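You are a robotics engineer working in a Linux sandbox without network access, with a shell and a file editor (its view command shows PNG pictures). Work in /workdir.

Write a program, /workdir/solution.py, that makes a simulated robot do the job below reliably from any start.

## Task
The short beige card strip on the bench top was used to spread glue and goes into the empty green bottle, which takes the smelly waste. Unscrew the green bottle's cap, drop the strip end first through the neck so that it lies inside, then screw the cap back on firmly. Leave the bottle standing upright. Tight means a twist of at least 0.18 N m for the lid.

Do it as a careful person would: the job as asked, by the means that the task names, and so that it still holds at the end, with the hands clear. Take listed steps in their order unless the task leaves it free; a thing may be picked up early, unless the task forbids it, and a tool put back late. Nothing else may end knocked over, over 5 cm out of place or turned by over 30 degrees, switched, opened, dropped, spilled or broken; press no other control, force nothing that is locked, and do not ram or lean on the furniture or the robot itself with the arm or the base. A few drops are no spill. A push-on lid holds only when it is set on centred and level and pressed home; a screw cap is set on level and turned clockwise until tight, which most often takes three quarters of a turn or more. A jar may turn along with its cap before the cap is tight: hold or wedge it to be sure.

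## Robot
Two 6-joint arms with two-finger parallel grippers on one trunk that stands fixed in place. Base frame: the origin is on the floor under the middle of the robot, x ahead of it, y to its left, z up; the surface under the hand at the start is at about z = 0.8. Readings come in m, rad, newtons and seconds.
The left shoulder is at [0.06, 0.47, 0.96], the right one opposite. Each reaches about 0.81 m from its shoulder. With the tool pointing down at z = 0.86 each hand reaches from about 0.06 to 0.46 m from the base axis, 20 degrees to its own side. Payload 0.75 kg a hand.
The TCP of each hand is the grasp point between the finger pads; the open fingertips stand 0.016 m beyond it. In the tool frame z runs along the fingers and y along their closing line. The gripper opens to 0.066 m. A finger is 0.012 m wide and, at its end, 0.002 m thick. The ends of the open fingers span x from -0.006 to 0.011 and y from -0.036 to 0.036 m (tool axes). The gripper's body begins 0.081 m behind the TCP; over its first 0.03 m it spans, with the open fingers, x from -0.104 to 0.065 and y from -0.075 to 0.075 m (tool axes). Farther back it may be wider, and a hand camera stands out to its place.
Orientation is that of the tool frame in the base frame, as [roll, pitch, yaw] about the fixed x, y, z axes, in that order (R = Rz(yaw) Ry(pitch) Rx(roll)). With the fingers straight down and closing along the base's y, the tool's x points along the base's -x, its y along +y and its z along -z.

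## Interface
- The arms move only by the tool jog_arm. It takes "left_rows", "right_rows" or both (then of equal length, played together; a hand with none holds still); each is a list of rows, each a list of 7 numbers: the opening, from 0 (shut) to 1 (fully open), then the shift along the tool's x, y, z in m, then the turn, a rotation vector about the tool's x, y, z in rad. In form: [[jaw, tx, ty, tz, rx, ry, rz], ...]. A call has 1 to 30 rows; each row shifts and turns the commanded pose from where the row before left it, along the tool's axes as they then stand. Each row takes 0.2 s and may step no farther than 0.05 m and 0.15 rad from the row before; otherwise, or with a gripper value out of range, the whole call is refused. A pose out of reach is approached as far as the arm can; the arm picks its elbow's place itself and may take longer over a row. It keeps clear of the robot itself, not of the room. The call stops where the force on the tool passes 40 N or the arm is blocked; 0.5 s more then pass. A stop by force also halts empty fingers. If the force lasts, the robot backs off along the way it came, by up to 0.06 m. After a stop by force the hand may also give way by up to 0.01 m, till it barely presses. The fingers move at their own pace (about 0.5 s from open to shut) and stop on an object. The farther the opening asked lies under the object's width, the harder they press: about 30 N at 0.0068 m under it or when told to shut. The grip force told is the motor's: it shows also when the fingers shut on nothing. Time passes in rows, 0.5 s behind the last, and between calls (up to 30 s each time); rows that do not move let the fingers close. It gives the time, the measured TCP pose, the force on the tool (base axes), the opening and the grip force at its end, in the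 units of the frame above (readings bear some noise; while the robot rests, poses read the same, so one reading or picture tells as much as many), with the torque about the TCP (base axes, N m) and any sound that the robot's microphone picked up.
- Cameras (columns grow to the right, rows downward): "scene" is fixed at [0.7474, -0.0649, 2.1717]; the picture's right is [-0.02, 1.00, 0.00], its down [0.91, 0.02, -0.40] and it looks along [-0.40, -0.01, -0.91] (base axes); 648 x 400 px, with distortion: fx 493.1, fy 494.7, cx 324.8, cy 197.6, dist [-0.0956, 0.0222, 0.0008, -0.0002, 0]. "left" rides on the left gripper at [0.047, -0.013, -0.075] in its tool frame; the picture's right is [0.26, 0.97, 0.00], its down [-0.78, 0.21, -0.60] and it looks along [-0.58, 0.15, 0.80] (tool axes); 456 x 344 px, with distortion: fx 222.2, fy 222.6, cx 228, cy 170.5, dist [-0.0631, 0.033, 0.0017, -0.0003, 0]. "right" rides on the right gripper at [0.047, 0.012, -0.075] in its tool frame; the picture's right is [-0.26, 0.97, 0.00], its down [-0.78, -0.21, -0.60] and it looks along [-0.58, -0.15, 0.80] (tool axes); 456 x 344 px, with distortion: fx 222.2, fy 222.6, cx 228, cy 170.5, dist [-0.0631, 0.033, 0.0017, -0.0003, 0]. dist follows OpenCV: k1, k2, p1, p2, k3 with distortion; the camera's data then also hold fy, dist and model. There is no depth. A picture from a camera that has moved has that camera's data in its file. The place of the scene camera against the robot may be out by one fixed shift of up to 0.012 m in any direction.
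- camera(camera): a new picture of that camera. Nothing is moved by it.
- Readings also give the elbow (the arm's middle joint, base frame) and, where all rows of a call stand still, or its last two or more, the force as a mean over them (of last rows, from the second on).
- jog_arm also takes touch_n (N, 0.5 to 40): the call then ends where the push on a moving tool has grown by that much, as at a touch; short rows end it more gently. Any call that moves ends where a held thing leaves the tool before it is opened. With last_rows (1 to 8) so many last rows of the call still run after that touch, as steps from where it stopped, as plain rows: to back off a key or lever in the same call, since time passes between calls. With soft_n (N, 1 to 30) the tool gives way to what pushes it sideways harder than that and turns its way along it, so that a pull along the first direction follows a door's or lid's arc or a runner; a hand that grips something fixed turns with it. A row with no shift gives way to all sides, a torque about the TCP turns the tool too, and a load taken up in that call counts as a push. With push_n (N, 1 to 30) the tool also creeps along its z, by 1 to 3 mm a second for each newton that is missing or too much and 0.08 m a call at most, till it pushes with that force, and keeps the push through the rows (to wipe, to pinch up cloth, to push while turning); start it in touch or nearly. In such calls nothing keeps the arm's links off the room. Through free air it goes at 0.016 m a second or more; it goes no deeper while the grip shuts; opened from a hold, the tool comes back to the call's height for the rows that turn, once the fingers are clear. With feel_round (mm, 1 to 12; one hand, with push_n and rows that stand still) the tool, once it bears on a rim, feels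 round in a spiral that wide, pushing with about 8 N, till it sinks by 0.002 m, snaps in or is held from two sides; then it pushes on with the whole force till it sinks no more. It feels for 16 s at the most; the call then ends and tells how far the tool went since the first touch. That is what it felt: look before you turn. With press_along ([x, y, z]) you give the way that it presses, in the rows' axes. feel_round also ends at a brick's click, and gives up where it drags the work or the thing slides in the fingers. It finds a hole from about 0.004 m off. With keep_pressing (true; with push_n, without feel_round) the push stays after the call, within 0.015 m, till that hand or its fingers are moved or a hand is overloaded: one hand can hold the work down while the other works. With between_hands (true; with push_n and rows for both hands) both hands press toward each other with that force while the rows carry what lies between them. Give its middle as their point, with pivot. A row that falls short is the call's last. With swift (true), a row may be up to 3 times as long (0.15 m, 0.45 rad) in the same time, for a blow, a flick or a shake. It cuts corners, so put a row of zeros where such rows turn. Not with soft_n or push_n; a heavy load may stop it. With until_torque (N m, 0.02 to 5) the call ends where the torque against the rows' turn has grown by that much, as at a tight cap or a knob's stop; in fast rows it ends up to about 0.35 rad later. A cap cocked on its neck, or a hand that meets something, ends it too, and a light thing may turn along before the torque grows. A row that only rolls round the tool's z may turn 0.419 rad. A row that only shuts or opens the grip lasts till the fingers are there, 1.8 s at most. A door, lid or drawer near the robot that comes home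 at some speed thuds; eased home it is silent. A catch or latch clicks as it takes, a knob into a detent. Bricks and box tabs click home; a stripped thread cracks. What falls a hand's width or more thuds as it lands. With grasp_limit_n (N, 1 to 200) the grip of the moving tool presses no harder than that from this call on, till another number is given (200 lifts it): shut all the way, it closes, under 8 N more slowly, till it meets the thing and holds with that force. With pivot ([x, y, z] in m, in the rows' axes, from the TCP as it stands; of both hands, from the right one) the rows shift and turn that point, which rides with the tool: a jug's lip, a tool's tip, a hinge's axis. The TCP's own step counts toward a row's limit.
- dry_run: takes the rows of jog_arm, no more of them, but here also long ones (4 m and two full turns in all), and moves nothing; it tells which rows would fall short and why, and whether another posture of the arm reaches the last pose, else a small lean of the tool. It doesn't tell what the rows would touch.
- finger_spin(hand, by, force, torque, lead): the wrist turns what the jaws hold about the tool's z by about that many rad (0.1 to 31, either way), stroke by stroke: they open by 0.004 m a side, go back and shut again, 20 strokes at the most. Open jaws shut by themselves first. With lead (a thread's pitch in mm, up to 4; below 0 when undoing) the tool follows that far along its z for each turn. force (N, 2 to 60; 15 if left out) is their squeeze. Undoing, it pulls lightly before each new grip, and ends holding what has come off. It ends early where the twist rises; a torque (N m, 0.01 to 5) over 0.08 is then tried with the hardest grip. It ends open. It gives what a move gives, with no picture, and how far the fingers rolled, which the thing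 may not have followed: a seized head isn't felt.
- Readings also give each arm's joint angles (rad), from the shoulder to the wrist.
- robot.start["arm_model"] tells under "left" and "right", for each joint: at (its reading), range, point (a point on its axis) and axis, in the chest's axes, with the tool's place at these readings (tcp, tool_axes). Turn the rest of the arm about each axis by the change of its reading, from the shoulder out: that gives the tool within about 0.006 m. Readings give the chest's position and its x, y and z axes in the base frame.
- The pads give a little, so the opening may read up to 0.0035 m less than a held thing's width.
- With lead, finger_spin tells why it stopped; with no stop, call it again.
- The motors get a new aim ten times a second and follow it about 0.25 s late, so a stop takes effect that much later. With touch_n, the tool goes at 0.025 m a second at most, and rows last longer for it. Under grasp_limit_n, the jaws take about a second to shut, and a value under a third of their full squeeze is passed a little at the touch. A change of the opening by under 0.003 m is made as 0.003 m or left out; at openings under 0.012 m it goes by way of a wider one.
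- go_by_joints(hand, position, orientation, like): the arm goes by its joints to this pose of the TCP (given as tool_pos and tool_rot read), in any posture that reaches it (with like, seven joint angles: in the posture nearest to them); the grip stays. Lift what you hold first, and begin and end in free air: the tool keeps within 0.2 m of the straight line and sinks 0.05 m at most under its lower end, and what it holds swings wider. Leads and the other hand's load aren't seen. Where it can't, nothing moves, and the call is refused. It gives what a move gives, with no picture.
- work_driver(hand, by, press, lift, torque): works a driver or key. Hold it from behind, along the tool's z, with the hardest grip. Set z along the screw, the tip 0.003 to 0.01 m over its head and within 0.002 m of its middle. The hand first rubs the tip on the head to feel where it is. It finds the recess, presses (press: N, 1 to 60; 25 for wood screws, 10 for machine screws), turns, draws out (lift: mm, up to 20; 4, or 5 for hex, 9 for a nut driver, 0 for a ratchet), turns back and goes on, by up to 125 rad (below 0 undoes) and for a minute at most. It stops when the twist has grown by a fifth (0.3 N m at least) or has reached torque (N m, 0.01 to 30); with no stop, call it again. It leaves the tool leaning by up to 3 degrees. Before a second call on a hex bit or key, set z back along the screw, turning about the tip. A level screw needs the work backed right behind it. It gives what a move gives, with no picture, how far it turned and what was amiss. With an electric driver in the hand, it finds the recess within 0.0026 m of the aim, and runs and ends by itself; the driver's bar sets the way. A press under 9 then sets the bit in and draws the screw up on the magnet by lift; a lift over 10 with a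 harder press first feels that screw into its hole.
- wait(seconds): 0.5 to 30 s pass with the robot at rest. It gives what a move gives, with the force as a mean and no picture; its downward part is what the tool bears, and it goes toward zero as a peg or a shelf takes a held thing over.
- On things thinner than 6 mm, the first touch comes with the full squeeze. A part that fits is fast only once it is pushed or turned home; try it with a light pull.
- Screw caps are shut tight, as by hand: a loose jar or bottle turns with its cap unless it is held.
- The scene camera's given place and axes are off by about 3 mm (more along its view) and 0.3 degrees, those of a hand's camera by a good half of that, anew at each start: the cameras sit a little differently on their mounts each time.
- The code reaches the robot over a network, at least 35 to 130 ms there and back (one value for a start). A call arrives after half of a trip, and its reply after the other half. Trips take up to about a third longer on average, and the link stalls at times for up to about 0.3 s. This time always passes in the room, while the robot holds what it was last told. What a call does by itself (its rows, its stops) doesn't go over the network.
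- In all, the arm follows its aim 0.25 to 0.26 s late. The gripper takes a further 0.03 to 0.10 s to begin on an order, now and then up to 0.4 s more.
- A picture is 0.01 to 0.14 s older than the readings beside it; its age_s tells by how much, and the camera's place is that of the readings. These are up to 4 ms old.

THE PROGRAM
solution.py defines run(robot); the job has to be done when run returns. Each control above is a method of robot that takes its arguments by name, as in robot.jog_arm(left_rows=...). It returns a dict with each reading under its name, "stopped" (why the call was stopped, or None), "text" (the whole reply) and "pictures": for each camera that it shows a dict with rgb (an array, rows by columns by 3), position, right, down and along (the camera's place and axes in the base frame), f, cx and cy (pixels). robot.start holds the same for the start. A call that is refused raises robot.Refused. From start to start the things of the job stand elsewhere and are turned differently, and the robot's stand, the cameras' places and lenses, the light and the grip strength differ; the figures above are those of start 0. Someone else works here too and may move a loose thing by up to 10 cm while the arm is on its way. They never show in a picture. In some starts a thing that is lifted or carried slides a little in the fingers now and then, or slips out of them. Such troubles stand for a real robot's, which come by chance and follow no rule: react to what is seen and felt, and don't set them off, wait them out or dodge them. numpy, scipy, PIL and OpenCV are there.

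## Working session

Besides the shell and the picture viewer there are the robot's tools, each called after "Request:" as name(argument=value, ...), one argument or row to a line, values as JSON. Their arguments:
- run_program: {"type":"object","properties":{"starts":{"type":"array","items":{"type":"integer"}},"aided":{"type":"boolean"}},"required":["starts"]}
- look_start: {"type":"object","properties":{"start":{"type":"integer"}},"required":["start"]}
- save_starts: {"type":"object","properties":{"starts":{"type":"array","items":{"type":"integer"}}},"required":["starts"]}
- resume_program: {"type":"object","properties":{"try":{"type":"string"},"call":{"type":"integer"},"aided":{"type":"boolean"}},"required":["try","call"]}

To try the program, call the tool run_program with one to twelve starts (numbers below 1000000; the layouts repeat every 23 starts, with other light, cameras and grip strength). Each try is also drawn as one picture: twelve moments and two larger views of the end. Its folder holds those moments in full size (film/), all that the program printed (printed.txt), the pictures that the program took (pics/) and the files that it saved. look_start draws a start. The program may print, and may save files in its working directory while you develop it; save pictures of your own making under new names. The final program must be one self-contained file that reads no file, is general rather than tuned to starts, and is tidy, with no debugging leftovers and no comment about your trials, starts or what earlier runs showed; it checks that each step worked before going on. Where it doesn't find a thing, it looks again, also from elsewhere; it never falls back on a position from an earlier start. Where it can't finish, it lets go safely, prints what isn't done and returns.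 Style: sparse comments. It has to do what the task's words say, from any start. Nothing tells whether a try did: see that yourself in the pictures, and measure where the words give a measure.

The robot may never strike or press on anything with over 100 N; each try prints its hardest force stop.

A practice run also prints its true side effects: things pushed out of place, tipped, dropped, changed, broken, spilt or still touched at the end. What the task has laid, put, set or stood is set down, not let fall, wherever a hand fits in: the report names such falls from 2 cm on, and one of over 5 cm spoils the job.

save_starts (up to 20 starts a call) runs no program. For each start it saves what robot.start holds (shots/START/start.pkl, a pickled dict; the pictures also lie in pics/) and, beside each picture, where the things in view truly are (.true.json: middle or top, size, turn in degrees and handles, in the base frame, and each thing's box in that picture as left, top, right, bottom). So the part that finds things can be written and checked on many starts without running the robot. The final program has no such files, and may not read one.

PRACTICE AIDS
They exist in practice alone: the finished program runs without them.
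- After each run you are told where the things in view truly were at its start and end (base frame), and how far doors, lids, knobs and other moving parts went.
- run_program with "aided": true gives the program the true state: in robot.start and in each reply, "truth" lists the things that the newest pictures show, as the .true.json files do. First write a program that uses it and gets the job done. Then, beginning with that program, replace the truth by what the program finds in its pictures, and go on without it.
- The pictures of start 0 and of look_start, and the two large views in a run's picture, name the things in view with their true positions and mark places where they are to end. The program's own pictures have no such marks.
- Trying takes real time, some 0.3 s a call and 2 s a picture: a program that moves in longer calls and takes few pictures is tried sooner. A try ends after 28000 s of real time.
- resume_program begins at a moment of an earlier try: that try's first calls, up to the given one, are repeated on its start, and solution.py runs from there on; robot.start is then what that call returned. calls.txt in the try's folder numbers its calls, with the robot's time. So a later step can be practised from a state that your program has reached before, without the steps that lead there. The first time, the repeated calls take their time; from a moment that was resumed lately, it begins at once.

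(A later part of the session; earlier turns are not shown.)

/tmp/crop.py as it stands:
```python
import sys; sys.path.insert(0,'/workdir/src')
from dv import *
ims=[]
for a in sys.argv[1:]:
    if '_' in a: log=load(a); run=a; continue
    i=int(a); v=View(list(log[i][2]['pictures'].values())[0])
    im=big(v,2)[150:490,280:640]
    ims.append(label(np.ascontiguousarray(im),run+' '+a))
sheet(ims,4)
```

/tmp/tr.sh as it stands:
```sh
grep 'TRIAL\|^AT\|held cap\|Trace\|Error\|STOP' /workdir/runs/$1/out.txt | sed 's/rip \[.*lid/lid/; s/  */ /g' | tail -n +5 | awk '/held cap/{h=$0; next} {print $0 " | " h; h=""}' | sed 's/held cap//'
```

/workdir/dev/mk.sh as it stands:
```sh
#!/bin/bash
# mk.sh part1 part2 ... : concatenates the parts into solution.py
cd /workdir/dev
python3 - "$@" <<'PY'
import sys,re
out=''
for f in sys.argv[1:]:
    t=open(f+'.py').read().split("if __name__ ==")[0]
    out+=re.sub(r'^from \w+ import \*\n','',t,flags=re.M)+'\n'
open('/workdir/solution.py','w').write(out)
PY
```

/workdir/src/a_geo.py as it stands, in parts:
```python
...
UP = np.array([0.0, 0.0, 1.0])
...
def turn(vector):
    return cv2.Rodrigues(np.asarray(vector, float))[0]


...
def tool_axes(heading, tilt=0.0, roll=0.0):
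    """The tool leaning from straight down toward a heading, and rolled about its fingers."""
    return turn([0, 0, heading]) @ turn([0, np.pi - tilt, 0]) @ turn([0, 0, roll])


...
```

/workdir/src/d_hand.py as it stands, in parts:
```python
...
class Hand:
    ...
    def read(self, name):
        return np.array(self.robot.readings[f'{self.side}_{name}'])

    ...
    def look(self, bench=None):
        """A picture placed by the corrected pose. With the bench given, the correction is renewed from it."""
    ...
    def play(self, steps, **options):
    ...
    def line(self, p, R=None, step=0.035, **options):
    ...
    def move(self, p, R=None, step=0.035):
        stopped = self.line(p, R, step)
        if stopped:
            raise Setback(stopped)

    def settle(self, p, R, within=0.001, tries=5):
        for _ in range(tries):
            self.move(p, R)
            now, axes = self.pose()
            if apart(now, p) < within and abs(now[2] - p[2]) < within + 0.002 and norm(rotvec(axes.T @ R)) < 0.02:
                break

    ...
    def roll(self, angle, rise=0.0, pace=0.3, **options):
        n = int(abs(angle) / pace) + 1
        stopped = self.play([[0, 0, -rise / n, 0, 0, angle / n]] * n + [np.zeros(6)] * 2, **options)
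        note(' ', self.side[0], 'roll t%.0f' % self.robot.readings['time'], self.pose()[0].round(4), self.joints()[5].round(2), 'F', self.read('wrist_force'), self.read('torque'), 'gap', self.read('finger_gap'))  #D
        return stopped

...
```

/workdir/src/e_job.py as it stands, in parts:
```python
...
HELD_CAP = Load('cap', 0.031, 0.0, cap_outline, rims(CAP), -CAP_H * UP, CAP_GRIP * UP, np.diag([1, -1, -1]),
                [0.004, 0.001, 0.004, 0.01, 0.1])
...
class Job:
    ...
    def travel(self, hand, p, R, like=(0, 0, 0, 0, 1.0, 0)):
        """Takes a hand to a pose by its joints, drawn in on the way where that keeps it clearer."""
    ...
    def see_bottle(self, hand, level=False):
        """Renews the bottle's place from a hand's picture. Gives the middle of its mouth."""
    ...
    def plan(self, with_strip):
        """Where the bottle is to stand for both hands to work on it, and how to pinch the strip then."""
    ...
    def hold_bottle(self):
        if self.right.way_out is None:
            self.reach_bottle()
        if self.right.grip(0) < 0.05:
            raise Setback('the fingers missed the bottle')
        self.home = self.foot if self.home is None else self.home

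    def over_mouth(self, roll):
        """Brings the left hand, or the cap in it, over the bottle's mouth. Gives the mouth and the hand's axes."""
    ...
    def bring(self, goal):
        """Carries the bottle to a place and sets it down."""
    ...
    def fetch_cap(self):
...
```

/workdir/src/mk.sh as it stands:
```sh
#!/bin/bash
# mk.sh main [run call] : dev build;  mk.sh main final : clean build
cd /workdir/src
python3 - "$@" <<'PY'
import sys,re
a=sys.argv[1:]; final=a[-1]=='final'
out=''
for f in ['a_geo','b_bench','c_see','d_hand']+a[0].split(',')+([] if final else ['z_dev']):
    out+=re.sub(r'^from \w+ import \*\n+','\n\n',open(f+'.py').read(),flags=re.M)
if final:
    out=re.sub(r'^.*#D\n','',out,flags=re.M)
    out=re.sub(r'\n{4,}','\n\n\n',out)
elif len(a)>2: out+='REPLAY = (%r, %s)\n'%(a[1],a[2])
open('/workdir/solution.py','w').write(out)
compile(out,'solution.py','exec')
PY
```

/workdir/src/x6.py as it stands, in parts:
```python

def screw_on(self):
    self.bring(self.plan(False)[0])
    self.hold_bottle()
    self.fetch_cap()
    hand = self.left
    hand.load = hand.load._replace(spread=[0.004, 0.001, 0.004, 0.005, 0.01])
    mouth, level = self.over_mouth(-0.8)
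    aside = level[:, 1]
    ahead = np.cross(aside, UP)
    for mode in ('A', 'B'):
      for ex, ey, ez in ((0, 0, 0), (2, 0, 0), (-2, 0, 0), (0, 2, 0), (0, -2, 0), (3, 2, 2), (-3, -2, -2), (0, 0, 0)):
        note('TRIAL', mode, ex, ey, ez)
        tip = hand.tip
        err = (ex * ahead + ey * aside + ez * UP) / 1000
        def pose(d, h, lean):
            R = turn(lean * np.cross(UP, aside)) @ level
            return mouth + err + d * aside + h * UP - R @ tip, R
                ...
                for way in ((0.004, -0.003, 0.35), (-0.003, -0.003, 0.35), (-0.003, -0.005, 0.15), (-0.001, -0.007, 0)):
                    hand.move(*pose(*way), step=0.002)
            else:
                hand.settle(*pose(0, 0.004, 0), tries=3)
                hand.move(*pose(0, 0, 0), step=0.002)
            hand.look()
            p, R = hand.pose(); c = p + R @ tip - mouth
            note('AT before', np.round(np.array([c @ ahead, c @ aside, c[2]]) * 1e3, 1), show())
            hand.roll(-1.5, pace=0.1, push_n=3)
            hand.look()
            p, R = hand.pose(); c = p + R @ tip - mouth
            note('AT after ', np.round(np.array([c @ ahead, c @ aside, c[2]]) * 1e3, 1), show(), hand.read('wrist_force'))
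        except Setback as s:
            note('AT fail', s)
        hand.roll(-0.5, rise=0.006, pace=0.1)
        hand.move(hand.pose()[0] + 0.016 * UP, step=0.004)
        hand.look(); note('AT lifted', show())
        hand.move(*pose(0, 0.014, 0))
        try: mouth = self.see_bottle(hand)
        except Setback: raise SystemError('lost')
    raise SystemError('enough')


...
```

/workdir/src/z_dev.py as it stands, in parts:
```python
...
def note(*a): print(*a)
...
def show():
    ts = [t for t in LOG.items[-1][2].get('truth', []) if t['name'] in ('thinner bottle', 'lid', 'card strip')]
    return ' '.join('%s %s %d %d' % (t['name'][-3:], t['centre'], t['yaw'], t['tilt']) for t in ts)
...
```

```bash
cd /workdir/runs; sed -n '/TRIAL/,$p' 030_start11/out.txt | cut -c1-220 | sed 's/  */ /g' | head -60
```

```text
TRIAL A 0 0 0
 l t310 [0.3468 0.1226 1.0222] err [-0.4 0.2 -2.6] [-0. 0. -0.] F [ 15.3 -17.8 6.2] gap 0.0308 q [-0.9 0.4 1.2 -0. 1.6 -0.8]
 l t311 [0.3473 0.1218 1.0182] err [ 0. -0.6 -2.6] [0.3 0.3 0.2] F [-3.3 3.2 1.3] gap 0.0308 q [-0.9 0.4 1.2 -0. 1.6 -0.8]
 #147 pic left tle [0.355, 0.116, 0.902] 169 0 lid [0.356, 0.115, 1.008] 17 0
held cap [ 1.1 -0.5 1.7] [ 0. -0.1 0. ] 0.75
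AT before [-0. -0.5 -2.6] tle [0.355, 0.116, 0.902] 169 0 lid [0.356, 0.115, 1.008] 17 0
 l roll t316 [0.3421 0.114 1.0131] -2.28 F [ 1.6 -8.8 11.6] [-0.15 -0.09 -0.19] gap 0.0191
 #149 pic left tle [0.353, 0.118, 0.902] 170 4 lid [0.353, 0.125, 1.002] 37 4
AT fail the cap slipped out of the fingers
STOP stopped in row 3 (left hand): the held thing left the tool; the commanded pose is now the measured one
 l roll t317 [0.3451 0.1181 1.013 ] -2.48 F [ 3.1 -3.4 2.6] [0.32 0.24 0.02] gap 0.0
 l t319 [0.3445 0.1185 1.0278] err [-0.5 0.4 -1.2] [ 0.2 0.2 -0.1] F [-7.1 9.1 -8.7] gap 0.0 q [-0.9 0.4 1.2 -0. 1.6 -2.5]
 #152 pic left tle [0.351, 0.12, 0.904] 171 8 lid [0.354, 0.135, 1.002] 34 8
Setback in screw_on: the cap slipped out of the fingers
===== screw_on 1
 l grip 0.066 0.066 0.0 [0.3447 0.1192 1.0283]
 l t324 [0.3435 0.1199 1.0954] err [-1.2 0.7 7.1] [-0.9 -0.7 -0.1] F [-14.5 18.3 -13.4] gap 0.066 q [-0.9 0.4 0.9 -0. 1.8 -2.5]
 room [0.03 0.03 0.03 0.03]
 l t329 [0.2683 0.4496 1.1305] err [-1.7 -0.4 0.5] [-0.3 -0.7 0.2] F [10.7 -2.7 8.9] gap 0.066 q [-0.1 -0.4 1.8 -0. 1.8 -0.1]
 r grip 0.066 0.066 0.1 [0.3449 0.1268 0.894 ]
 r t333 [0.3049 0.0458 0.8991] err [-0.4 -0.1 5. ] [ 0.7 -0. -0.1] F [ 6. 13.2 -9.8] gap 0.066 q [ 1.1 0.6 2. 0. -0.9 0. ]
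 room [0.028 0.026 0.03 0.03 ]
 r t337 [ 0.4124 -0.2323 1.3211] err [-4.2 -5.4 -0.4] [ 0.5 0.2 -0.1] F [ 0.9 3.1 -8.2] gap 0.066 q [ 0.6 -0.4 1.7 0.1 0.4 0. ]
 r t341 [ 0.27 -0.4486 1.1319] err [-0. 1.4 1.9] [-0.2 -0.9 -0.2] F [8.7 0. 3.9] gap 0.066 q [ 0. -0.5 1.8 0. 1.8 0.1]
 #160 pic scene tle [0.349, 0.106, 0.901] 171 0 lid [0.349, 0.106, 1.001] 35 0
scene bottle [0.335 0.127 0.8 ] 0.99
plan 0.0 None [0.335 0.127 0.8 ] [0.335 0.127 0.8 ]
 r grip 0.066 0.066 0.1 [ 0.2695 -0.4486 1.1318]
 room [0.03 0.03 0.03 0.03]
 r t348 [ 0.2347 -0.0921 1.0411] err [ 0.1 -1.1 1.1] [-0.1 0.7 0. ] F [ -5.8 -12.6 -4.2] gap 0.066 q [ 1.1 0.1 1.5 0.1 1.4 -0. ]
 #163 pic right tle [0.349, 0.106, 0.901] 171 0 lid [0.349, 0.106, 1.001] 35 0
right level innov [0.1 0.6 0.3] [-0.1 0.1 -0. ] chi 0 [ 0.9 0.4 -0.2 -2.9 1.1 -0.7] [-3.8 9.1 1.4]
bottle [0.3356 0.1028 0.8 ] 1.0 [0.3415 0.1141 0.7983] [0.3419 0.1145 1.0013] [-0.1 0.1 0. ] [0.77 0.78] 249
 room [0.03 0.03 0.03 0.03]
 r t352 [ 0.2735 -0.0294 0.9996] err [ 1.3 0.5 -0.4] [-0.2 -0.2 0.3] F [-0.2 2. 6.7] gap 0.066 q [ 1.1 0.1 1.7 0.1 0.8 -0. ]
 #165 pic right tle [0.349, 0.106, 0.901] 171 0 lid [0.349, 0.106, 1.001] 35 0
right level innov [ 0.2 -0.2 0.3] [ 0. -0. 0.] chi 0 [ 0.9 0.4 -0.2 -3. 1.1 -0.7] [-3.8 9. 1.5]
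bottle [0.3344 0.1004 0.8 ] 1.0 [0.3403 0.1126 0.7996] [0.3418 0.1139 1.0026] [-0.4 0.4 -0. ] [0.72 0.71] 248
 room [0.03 0.03 0.03 0.03]
 r t358 [0.2951 0.0152 0.8955] err [1.8 1. 0.5] [ 0. -0.2 -0.3] F [1.1 4. 6.1] gap 0.066 q [ 1.1 0.5 2.2 0. -1. 0. ]
 #167 pic right tle [0.349, 0.106, 0.901] 171 0 lid [0.349, 0.106, 1.001] 35 0
bottle [0.3439 0.1165 0.8 ] 0.93 [0.3406 0.1116 0.8008] [0.3406 0.113 1.0038] [-0.4 -0. -0. ] [0.68 0.68] 190
 r t360 [0.3058 0.0444 0.8938] err [-2.2 -0.3 -1.2] [-0.1 0.1 0.4] F [ -5. -10.9 4.7] gap 0.066 q [ 1.1 0.6 2. 0. -0.9 0. ]
 r t361 [0.3078 0.0456 0.8951] err [-0.2 0.9 0.1] [ 0. -0.1 -0.1] F [ -4.6 -11. 5.3] gap 0.066 q [ 1.1 0.6 2. 0. -0.9 0. ]
 #170 pic right tle [0.349, 0.106, 0.901] 171 0 lid [0.349, 0.106, 1.001] 35 0
bottle [0.3419 0.1119 0.8 ] 0.9 [0.3404 0.1117 0.8009] [0.3404 0.1123 1.0039] [-0.2 -0. 0. ] [0.71 0.7 ] 186
 r t362 [0.3187 0.0665 0.8943] err [-0. -0.4 -0.7] [ 0.1 -0.1 -0.2] F [ -5.2 -12.4 5.1] gap 0.066 q [ 1.1 0.6 1.9 0. -0.8 0. ]
 #172 pic right tle [0.349, 0.106, 0.901] 171 0 lid [0.349, 0.106, 1.001] 35 0
bottle [0.3407 0.1123 0.8 ] 0.87 [0.3402 0.1118 0.801 ] [0.3401 0.112 1.004 ] [-0.1 -0. 0. ] [0.67 0.69] 172
 r t364 [0.3284 0.0878 0.8945] err [-0.1 0.3 -0.5] [-0.1 0. 0.2] F [ -6.2 -12.4 5.8] gap 0.066 q [ 1.1 0.7 1.8 0. -0.8 0. ]
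 #174 pic right tle [0.349, 0.106, 0.901] 171 0 lid [0.349, 0.106, 1.001] 35 0
bottle [0.3412 0.1119 0.8 ] 0.83 [0.34 0.1119 0.8009] [0.3398 0.1114 1.0039] [ 0.2 -0. 0. ] [0.61 0.6 ] 163
 r t366 [0.3407 0.1145 0.8946] err [-0.5 0.2 -0.4] [-0.1 0.1 0. ] F [ -5.9 -13.4 5. ] gap 0.066 q [ 1.1 0.7 1.7 0. -0.7 0. ]
 r grip 0 0.0559 32.6 [0.341 0.1152 0.8945]
 l grip 0.055 0.055 0.1 [0.2662 0.4516 1.131 ]
Traceback (most recent call last):
 File "solution.py", line 1293, in run
 try: _run(LOG)
 ~~~~^^^^^
 File "solution.py", line 1200, in run
```

```bash
cd /workdir/src; python3 - <<'E'
s=open('x6.py').read()
s=s.replace("self.over_mouth(-0.8)","self.over_mouth(-2.4)").replace("hand.roll(-1.5, pace=0.1, push_n=3)","hand.roll(1.0, pace=0.1, push_n=3)")
s=s.replace("        hand.roll(-0.5, rise=0.006, pace=0.1)\n","        hand.move(hand.pose()[0] + 0.002 * UP)\n        hand.roll(-1.35, rise=0.006, pace=0.1)\n")
s=s.replace("raise SystemError('lost')","raise SystemError('lost')").replace("        hand.look(); note('AT lifted', show())\n","")
s=s.replace("def screw_on(self):","def screw_on(self):\n    try: _screw_on(self)\n    except Setback as s: raise SystemError(s)\n\ndef _screw_on(self):")
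open('x6.py','w').write(s)
E
./mk.sh e_job,x6 027_start11 111
```

```text
(no output)
```

Request:
resume_program(
  try="027_start11",
  call=111,
  aided=true,
)

```text
start 11: the program ran to its end; ended at 405 s after 95 calls; force stops 0; side effects: thinner bottle was pushed out of place; thinner bottle is still touched; thinner bottle/cap is still touched; picture: runs/031_start11/film.png
truly, at the start (base frame, m): thinner bottle middle [0.479, 0.224, 0.901], turned 169.0 degrees; card strip middle [0.432, -0.058, 0.801], turned 158.0 degrees; lid middle [0.479, 0.224, 0.998], turned 169.0 degrees; lasting margin middle [0.571, -0.298, 0.9], its own corners [[0.64, -0.27, 0.887], [0.522, -0.269, 0.914], [0.522, -0.322, 0.914], [0.64, -0.337, 0.887]], 44% lying open
truly, at the end (base frame, m): thinner bottle middle [0.352, 0.116, 0.902], turned 170.0 degrees; lid middle [0.353, 0.124, 1.028], turned 88.0 degrees; bound insole middle [0.65, 0.151, 0.807], turned 2.0 degrees; shoe on its last middle [0.64, -0.001, 0.853], turned -180.0 degrees; bound insole middle [0.65, 0.151, 0.802], turned 0.0 degrees; lasting margin middle [0.571, -0.152, 0.901], its own corners [[0.64, -0.113, 0.887], [0.522, -0.128, 0.915], [0.522, -0.181, 0.916], [0.64, -0.18, 0.887]], 49% lying open; bench stove knob middle [0.55, 0.408, 0.858], turned to 0.0 degrees (shut 0.0, open 150.0); shoe on its last middle [0.64, -0.151, 0.853], turned -180.0 degrees
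truly, parts that move: bench stove knob turns from 0 (shut) to 150 (open) degrees: 0 at the start, 0 to 0 on the way, 0 at the end
SOUND heard: thud
 Traceback (most recent call last):
 Traceback (most recent call last):
```

```bash
sh /tmp/tr.sh 031_start11
```

```text
TRIAL A 0 0 0 |  [-0.4 -1. -0.9] [-0. -0.2 -0. ] 0.68
AT before [-1.5 0.4 1.2] tle [0.354, 0.114, 0.902] 169 0 lid [0.354, 0.112, 1.013] 108 0 |  [ 0.4 -0.9 0.1] [ 0. 0. -0.] 0.84
AT after [-2.3 1.2 -0.6] tle [0.354, 0.114, 0.901] 169 0 lid [0.354, 0.11, 1.011] 51 2 [ 10.7 -12.3 14.5] |  [-0.4 -0.8 -1.2] [-0. -0.1 -0. ] 0.62
TRIAL A 2 0 0 |  [-1.6 -1.3 -2.2] [-0. -0.2 0. ] 0.66
AT before [ 2.4 -2.1 -2.7] tle [0.354, 0.114, 0.901] 169 0 lid [0.357, 0.114, 1.011] 108 0 |  [ 0.3 -1.1 0.1] [-0. -0. -0.] 0.68
AT after [ 1.3 -4. -2.9] tle [0.354, 0.114, 0.901] 169 0 lid [0.358, 0.112, 1.011] 51 0 [ 9.5 -13.8 19.4] |  [-1.9 -0.8 -2.5] [-0. -0.1 -0. ] 0.64
TRIAL A -2 0 0 |  [-0.6 -1.5 -0.9] [-0. -0.2 -0. ] 0.64
AT before [-2.6 -0.2 -0.2] tle [0.354, 0.114, 0.901] 169 0 lid [0.355, 0.111, 1.011] 108 0 |  [-0.6 -1.2 -1.3] [-0. -0.1 -0. ] 0.71
AT after [-2. 1. -1.1] tle [0.354, 0.114, 0.901] 169 0 lid [0.354, 0.109, 1.011] 51 0 [-12.2 13.6 -5.8] |  [-0.5 -0.7 -0.9] [ 0. -0.1 -0. ] 0.57
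TRIAL A 0 2 0 |  [-0.4 -1.1 -1.1] [-0. -0.1 -0. ] 0.64
AT before [-1.4 2.4 -1.4] tle [0.354, 0.114, 0.901] 169 0 lid [0.352, 0.112, 1.011] 108 0 |  [ 0.2 -0.9 -0. ] [0. 0. 0.] 0.7
AT after [-1.2 2. -1.4] tle [0.355, 0.113, 0.902] 169 1 lid [0.353, 0.111, 1.011] 51 1 [-2.5 2.7 8.2] |  [-0.4 -0.8 -1.2] [-0. -0.1 -0. ] 0.74
TRIAL A 0 -2 0 |  [-0.6 -1.2 -0.8] [-0. -0.1 -0. ] 0.63
AT before [ 0.4 -3.3 1.8] tle [0.354, 0.114, 0.901] 169 0 lid [0.358, 0.113, 1.014] 108 0 |  [-1.6 -1.5 -2.2] [-0. -0.2 0. ] 0.71
AT after [ 0.3 -3. -1. ] tle [0.354, 0.114, 0.901] 169 0 lid [0.358, 0.111, 1.011] 51 2 [ 11.1 -15.3 14.3] |  [-1.5 -0.8 -2.5] [-0. -0.2 0. ] 0.67
TRIAL A 3 2 2 |  [ 0.3 -1.1 -0.5] [-0. 0.1 -0. ] 0.72
AT before [2.3 2.1 2.6] tle [0.354, 0.114, 0.902] 169 0 lid [0.353, 0.116, 1.014] 108 0 |  [-1.7 -1.4 -2.5] [ 0. -0.2 0. ] 0.62
AT after [ 3.4 2.4 -9.9] tle [0.354, 0.114, 0.902] 169 1 lid [0.353, 0.115, 1.002] 52 1 [ 10.9 -14. 12.8] |  [ 0.1 -0.6 -1. ] [-0. 0.3 0. ] 0.89
Traceback (most recent call last): |  [-0.7 0.3 -1.4] [-0. 0. -0.] 0.29
Traceback (most recent call last): | 
SystemError: lost | 
```

```bash
cd /workdir/runs; sed -n '/TRIAL A 3 2/,$p' 031_start11/out.txt | cut -c1-220 | sed 's/  */ /g' | head -24; python3 /tmp/crop.py 031_start11 $(grep -o '#[0-9]* pic left' 031_start11/out.txt | tail -12 | tr -dc '0-9\n')
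```

```text
TRIAL A 3 2 2
 l t391 [0.3454 0.1225 1.0279] err [ 0.3 0.1 -0.9] [0.2 0. 0.1] F [ 15.4 -18.4 6.3] gap 0.0308 q [-0.9 0.4 1.2 0. 1.6 -2.4]
 l t393 [0.345 0.1217 1.0254] err [-0.1 -0.7 0.6] [0. 0.2 0.2] F [ 15. -16.2 6.4] gap 0.0308 q [-0.9 0.4 1.2 -0. 1.6 -2.4]
 #199 pic left tle [0.354, 0.114, 0.902] 169 0 lid [0.353, 0.116, 1.014] 108 0
held cap [-1.7 -1.4 -2.5] [ 0. -0.2 0. ] 0.62
AT before [2.3 2.1 2.6] tle [0.354, 0.114, 0.902] 169 0 lid [0.353, 0.116, 1.014] 108 0
 l roll t396 [0.3441 0.122 1.013 ] -1.4 F [ 10.9 -14. 12.8] [0.76 0.52 0.09] gap 0.0308
 #201 pic left tle [0.354, 0.114, 0.902] 169 1 lid [0.353, 0.115, 1.002] 52 1
held cap [ 0.1 -0.6 -1. ] [-0. 0.3 0. ] 0.89
AT after [ 3.4 2.4 -9.9] tle [0.354, 0.114, 0.902] 169 1 lid [0.353, 0.115, 1.002] 52 1 [ 10.9 -14. 12.8]
 l t397 [0.3439 0.1221 1.0131] err [-0.2 0.1 -1.9] [-0. 0. -0.3] F [ 5.7 -8.1 4.7] gap 0.0308 q [-0.9 0.4 1.3 -0. 1.5 -1.4]
 l roll t401 [0.3442 0.1213 1.0168] -2.74 F [-0.8 0.7 -6.1] [-0.26 -0.04 -0.02] gap 0.0297
 l t403 [0.3447 0.1212 1.0238] err [ 0.5 -0.1 -9. ] [1.3 0.8 0.1] F [-13.9 15.3 -7.5] gap 0.0297 q [-0.9 0.4 1.2 -0. 1.6 -2.7]
 l t405 [0.3452 0.1232 1.0396] err [0.1 0.9 0.7] [-0.3 -0.2 0.7] F [-0.5 0. -9. ] gap 0.0297 q [-0.9 0.4 1.1 -0. 1.6 -2.4]
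 #206 pic left tle [0.352, 0.116, 0.902] 170 2 lid [0.353, 0.124, 1.028] 88 1
held cap [-0.7 0.3 -1.4] [-0. 0. -0.] 0.29
Traceback (most recent call last):
 File "solution.py", line 1252, in _screw_on
 try: mouth = self.see_bottle(hand)
 ~~~~~~~~~~~~~~~^^^^^^
 File "solution.py", line 826, in see_bottle
 view = hand.look(self.bench if level else None)
 File "solution.py", line 545, in look
 self.see_load(view)
```

View /tmp/m.png

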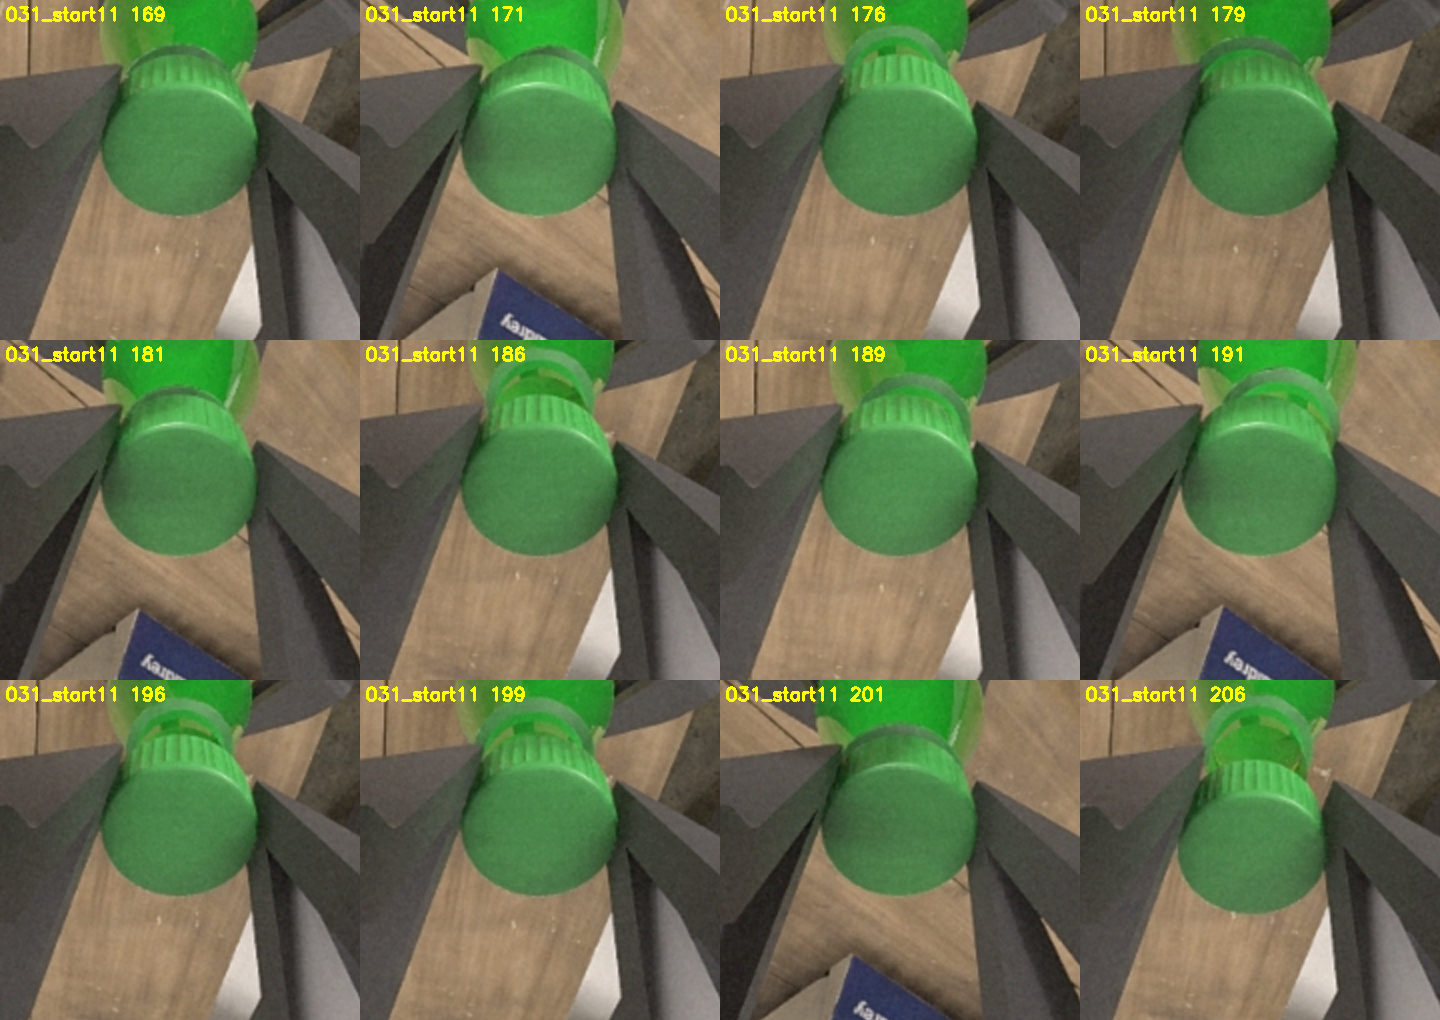

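```bash
cd /workdir/src; cat > x6.py <<'E'


def screw_on(self):
    try: _screw_on(self)
    except Setback as s: raise SystemError(s)


def _screw_on(self):
    self.bring(self.plan(False)[0])
    self.hold_bottle()
    self.fetch_cap()
    hand = self.left
    tip = hand.tip
    hand.load = None
    hand.holds = lambda: True
    hand.way_out = None
    heading = hand.heading(self.foot)
    level = tool_axes(heading, 0, -2.4)
    hand.move(hand.pose()[0] + 0.08 * UP)
    self.travel(hand, self.foot + 0.275 * UP, tool_axes(heading))
    hand.look(self.bench)
    self.travel(hand, self.foot + 0.26 * UP, level)
    hand.load = HELD_CAP
    mouth = self.see_bottle(hand, level=True)
    hand.settle(mouth + 0.012 * UP - level @ tip, level)
    mouth = self.see_bottle(hand)
    note('AT tip', tip)
    aside = level[:, 1]
    ahead = np.cross(aside, UP)
    def tell(tag):
        hand.look()
        p, R = hand.pose(); c = p + R @ tip - mouth
        note('AT', tag, np.round(np.array([c @ ahead, c @ aside, c[2]]) * 1e3, 1), show(), hand.read('wrist_force'))
    for ex, ey, ez in ((0, 0, 0), (2, 0, 0), (-2, 0, 0), (0, 2, 0), (0, -2, 0), (3, 2, 2), (-3, -2, -2), (0, 0, 0)):
        note('TRIAL', ex, ey, ez)
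        err = (ex * ahead + ey * aside + ez * UP) / 1000
        def pose(d, h, lean):
            R = turn(lean * np.cross(UP, aside)) @ level
            return mouth + err + d * aside + h * UP - R @ tip, R
        def height():
            p, R = hand.pose()
            return (p + R @ tip - mouth - err)[2]
        hand.move(*pose(0.004, 0.014, 0.35))
        hand.settle(*pose(0.004, 0.008, 0.35), tries=2)
        hand.move(*pose(0.004, -0.001, 0.35), step=0.002)
        hand.play([np.zeros(6)] * 4, push_n=2, press_along=list(hand.pose()[1].T @ -UP))
        tell('landed')
        hand.line(*pose(-0.003, height(), 0.35), step=0.0015, push_n=2, press_along=list(hand.pose()[1].T @ -UP))
        tell('slid')
        hand.line(*pose(-0.002, height(), 0), step=0.0015, push_n=2)
        tell('level')
        hand.roll(0.6, pace=0.1, push_n=3)
        tell('turned')
        hand.move(hand.pose()[0] + 0.004 * UP)
        hand.roll(-0.95, rise=0.006, pace=0.07, until_torque=0.12)
        hand.move(hand.pose()[0] + 0.014 * UP, step=0.003)
        hand.move(*pose(0, 0.014, 0))
        mouth = self.see_bottle(hand)
    raise SystemError('enough')


Job.screw_on = screw_on
E
./mk.sh e_job,x6 027_start11 111
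```

```text
(no output)
```

Request:
resume_program(
  try="027_start11",
  call=111,
  aided=true,
)

```text
start 11: the program ran to its end; ended at 505 s after 164 calls; force stops 0; side effects: thinner bottle was pushed out of place; thinner bottle is still touched; thinner bottle/cap is still touched; picture: runs/032_start11/film.png
truly, at the start (base frame, m): thinner bottle middle [0.479, 0.224, 0.901], turned 169.0 degrees; card strip middle [0.432, -0.058, 0.801], turned 158.0 degrees; lid middle [0.479, 0.224, 0.998], turned 169.0 degrees; lasting margin middle [0.571, -0.298, 0.9], its own corners [[0.64, -0.27, 0.887], [0.522, -0.269, 0.914], [0.522, -0.322, 0.914], [0.64, -0.337, 0.887]], 44% lying open
truly, at the end (base frame, m): thinner bottle middle [0.359, 0.112, 0.902], turned 169.0 degrees; lid middle [0.358, 0.112, 1.03], turned 111.0 degrees; shoe on its last middle [0.64, -0.001, 0.853], turned -180.0 degrees; bound insole middle [0.65, 0.151, 0.807], turned 2.0 degrees; bound insole middle [0.65, 0.151, 0.802], turned 0.0 degrees; lasting margin middle [0.571, -0.152, 0.901], its own corners [[0.64, -0.113, 0.887], [0.522, -0.128, 0.915], [0.522, -0.181, 0.916], [0.64, -0.18, 0.887]], 49% lying open; bench stove knob middle [0.55, 0.408, 0.858], turned to 0.0 degrees (shut 0.0, open 150.0); shoe on its last middle [0.64, -0.151, 0.853], turned -180.0 degrees
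truly, parts that move: bench stove knob turns from 0 (shut) to 150 (open) degrees: 0 at the start, 0 to 0 on the way, 0 at the end
SOUND heard: thud
 Traceback (most recent call last):
```

```bash
sh /tmp/tr.sh 032_start11
```

```text
AT tip [-0.00002731 0.00030877 0.01803615] | 
TRIAL 0 0 0 | 
AT landed [ 0.4 3.3 -3. ] tle [0.357, 0.114, 0.901] 169 0 lid [0.349, 0.114, 1.008] 107 20 [0.8 0.1 8.8] |  [-1.2 -1.1 0.2] [-0. -2.4 0. ] 0.69
AT slid [-1.7 -3.4 -3.5] tle [0.359, 0.113, 0.902] 168 1 lid [0.356, 0.112, 1.007] 107 20 [-2.2 2.3 11. ] |  [-0. -1. 1.8] [-0. -4.5 -0. ] 0.74
AT level [ 0.1 -1.8 -10.4] tle [0.357, 0.114, 0.902] 169 0 lid [0.358, 0.114, 1.002] 108 1 [-9.6 9.7 0.9] |  [-0.4 -1.2 0.8] [-0.1 1.2 0. ] 0.91
AT turned [ 0.2 -1.8 -10.7] tle [0.358, 0.114, 0.902] 169 1 lid [0.359, 0.113, 1.001] 75 1 [-6.1 5.4 4.3] |  [-0.2 -0.8 1. ] [-0. 1.3 0. ] 0.8
TRIAL 2 0 0 |  [-0.8 -1.2 1.2] [-0.1 -3.1 -0. ] 0.78
AT landed [ 0.8 2.9 -4.2] tle [0.356, 0.114, 0.902] 169 0 lid [0.349, 0.115, 1.008] 107 20 [ 2.7 -6.5 10.9] |  [-1.3 -1.3 1.1] [-0. -2.9 0. ] 0.67
AT slid [ 0.1 -0.3 -4.3] tle [0.357, 0.114, 0.902] 169 1 lid [0.353, 0.114, 1.007] 107 20 [-4.7 0.7 10.7] |  [-0.8 -0.8 1.4] [-0. -3.4 0. ] 0.78
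AT level [ 0.6 -2.3 -10.9] tle [0.357, 0.114, 0.902] 169 1 lid [0.358, 0.115, 1.002] 109 1 [-10.2 6.8 5.6] |  [-0.4 -0.9 1.2] [-0.1 1.6 0. ] 0.98
AT turned [ 0.8 -2.3 -11.2] tle [0.358, 0.114, 0.902] 169 1 lid [0.36, 0.114, 1.001] 75 1 [-12.9 11.3 1.9] |  [-0.1 -0.7 1.5] [-0.1 1.2 -0. ] 0.87
TRIAL -2 0 0 |  [-0.9 -1.3 1.6] [-0.2 -3.4 0. ] 0.82
AT landed [-2.4 4.9 -2.5] tle [0.357, 0.115, 0.902] 169 1 lid [0.349, 0.114, 1.011] 107 19 [ 8. -13.3 4.8] |  [-1.1 -0.9 1.3] [-0.1 -2.9 0. ] 0.72
AT slid [-4.2 -1.3 -5.8] tle [0.359, 0.113, 0.902] 168 2 lid [0.354, 0.111, 1.008] 112 21 [-8.2 6.1 9.9] |  [ 1.5 -1.2 2.3] [-0.1 9.6 -0. ] 0.75
AT level [-5. -1. -1.8] tle [0.359, 0.113, 0.902] 168 2 lid [0.358, 0.11, 1.012] 110 8 [-14.3 10.7 9.9] |  [ 3.5 -0.1 4.3] [-0. 9.2 -0. ] 0.66
AT turned [ -2. -3.3 -11.1] tle [0.359, 0.113, 0.902] 168 1 lid [0.361, 0.113, 1.003] 76 6 [-3.2 1.5 12.7] |  [ 1.1 -0.7 2.2] [-0. 6.9 -0. ] 0.85
TRIAL 0 2 0 |  [ 0.2 -1.3 2.1] [-0.1 2.9 0. ] 0.78
AT landed [-0.9 5.8 -4.5] tle [0.357, 0.113, 0.902] 169 1 lid [0.349, 0.113, 1.009] 111 20 [ 2.9 -5.7 8.6] |  [ 0.8 -1.1 2.7] [-0.1 1.7 -0. ] 0.66
AT slid [-2.2 0.5 -5.3] tle [0.359, 0.113, 0.902] 169 1 lid [0.354, 0.112, 1.008] 111 21 [-4.4 0. 10. ] |  [-0.1 -0.8 2. ] [ 0. 2.7 -0. ] 0.8
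AT level [-1.7 0.3 -1. ] tle [0.359, 0.113, 0.902] 169 1 lid [0.358, 0.112, 1.012] 110 5 [-12.5 9.2 12. ] |  [-0.1 -1.3 1.8] [-0.1 2.9 0. ] 0.72
AT turned [ 0.7 -0.8 -10.4] tle [0.358, 0.113, 0.902] 169 1 lid [0.36, 0.114, 1.003] 77 4 [-0.9 -1.2 9.7] |  [ 0.8 -0.9 1.7] [-0.1 5.9 0. ] 0.91
TRIAL 0 -2 0 |  [-0.1 -1.1 2.2] [-0.1 1.6 0. ] 0.76
AT landed [-0.6 1.8 -5.8] tle [0.357, 0.114, 0.902] 169 1 lid [0.352, 0.114, 1.008] 111 21 [ 4. -6.2 8.5] |  [ 0.5 -0.8 3.1] [-0.1 -0. 0. ] 0.81
AT slid [-1. -4.1 -8.9] tle [0.358, 0.113, 0.902] 169 1 lid [0.358, 0.113, 1.005] 111 20 [-2.9 1.9 8.6] |  [-0.1 -1.2 2.2] [-0.1 1.5 0. ] 0.96
AT level [ -2.1 -2.5 -12.4] tle [0.359, 0.113, 0.902] 169 1 lid [0.361, 0.113, 1.002] 110 1 [-12.7 11.9 3.6] |  [-0.7 -0.8 1.9] [-0.1 1.6 -0. ] 0.92
AT turned [ -2.1 -2.1 -12.7] tle [0.359, 0.112, 0.902] 168 1 lid [0.361, 0.112, 1.001] 76 1 [-12.3 11.2 1.3] |  [-0.4 -0.8 2.1] [-0.1 1.4 -0. ] 0.91
TRIAL 3 2 2 |  [-1.1 -1.5 2.3] [-0.2 -3.1 -0. ] 0.87
AT landed [ 3.1 5.7 -0.3] tle [0.357, 0.113, 0.902] 169 1 lid [0.349, 0.117, 1.014] 109 19 [ 9.2 -14.8 4.4] |  [-1.1 -1.2 2. ] [-0.1 -3. 0. ] 0.69
AT slid [ 0.3 2.3 -5.7] tle [0.358, 0.113, 0.902] 169 1 lid [0.352, 0.114, 1.008] 109 19 [-7.4 6.3 6.3] |  [-1.4 -1.4 1.7] [-0.1 -2.6 0. ] 0.67
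AT level [-0.4 0.9 -1.6] tle [0.359, 0.112, 0.902] 168 2 lid [0.357, 0.114, 1.012] 110 2 [-15.1 11. 9.3] |  [-1. -0.8 2.1] [-0.2 -3.1 0. ] 0.79
AT turned [ 5.6 -6.1 -1.9] tle [0.361, 0.111, 0.902] 168 2 lid [0.365, 0.118, 1.012] 77 1 [ 5.1 -5.5 24.3] |  [-0.6 -0.8 2.1] [-0.1 -2.8 -0. ] 0.7
TRIAL -3 -2 -2 |  [-1.1 -1.4 2.3] [-0.1 -3.1 0. ] 0.84
AT landed [-1.7 0.9 -4.4] tle [0.358, 0.113, 0.902] 169 1 lid [0.354, 0.113, 1.01] 109 19 [ 2.5 -3.9 8. ] |  [-0.5 -0.7 2.8] [-0.1 -4.2 -0. ] 0.77
AT slid [-2.6 -5.7 -8.2] tle [0.359, 0.112, 0.902] 168 2 lid [0.36, 0.112, 1.006] 109 19 [-4.7 3.7 6.7] |  [-0.8 -1.1 2. ] [-0.1 -3.1 -0. ] 0.96
AT level [ -4.2 -3.9 -12.6] tle [0.36, 0.111, 0.902] 168 1 lid [0.362, 0.111, 1.002] 110 1 [-7.7 7.1 3.8] |  [-0.3 -1.2 1.9] [-0.1 1.9 0. ] 0.87
AT turned [ -4.4 -3.3 -13. ] tle [0.361, 0.111, 0.902] 168 1 lid [0.362, 0.11, 1.001] 76 1 [-7.9 9.2 3.3] |  [-0.1 -0.6 1.6] [-0.1 2. -0. ] 0.92
TRIAL 0 0 0 |  [-1. -1.1 2.3] [-0.2 -2.4 -0. ] 0.81
AT landed [ 0.3 1.6 -4.2] tle [0.358, 0.113, 0.902] 169 1 lid [0.353, 0.112, 1.009] 109 19 [ 3. -4.1 9.3] |  [ 0.1 -0.7 4. ] [-0.1 -4.5 -0. ] 0.75
AT slid [ 0.6 -2.8 -8.6] tle [0.358, 0.112, 0.902] 169 1 lid [0.357, 0.112, 1.004] 110 19 [-4.8 6.7 3. ] |  [-0.9 -1.3 2.5] [-0.1 -2.7 -0. ] 0.93
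AT level [ -1.3 -2.5 -11.9] tle [0.36, 0.112, 0.902] 168 1 lid [0.361, 0.111, 1.002] 111 1 [-8.8 8. 4.6] |  [-0.3 -1.1 2.3] [-0.1 2.3 0. ] 0.95
AT turned [ -1.1 -2. -12.3] tle [0.36, 0.111, 0.902] 168 1 lid [0.361, 0.11, 1.001] 77 1 [ 4.4 -6.1 19.7] |  [-0.4 -0.6 2.1] [-0.1 2.3 0. ] 0.85
Traceback (most recent call last): |  [-0.9 -1.1 2.8] [-0.2 -1.7 0. ] 0.77
SystemError: enough | 
```

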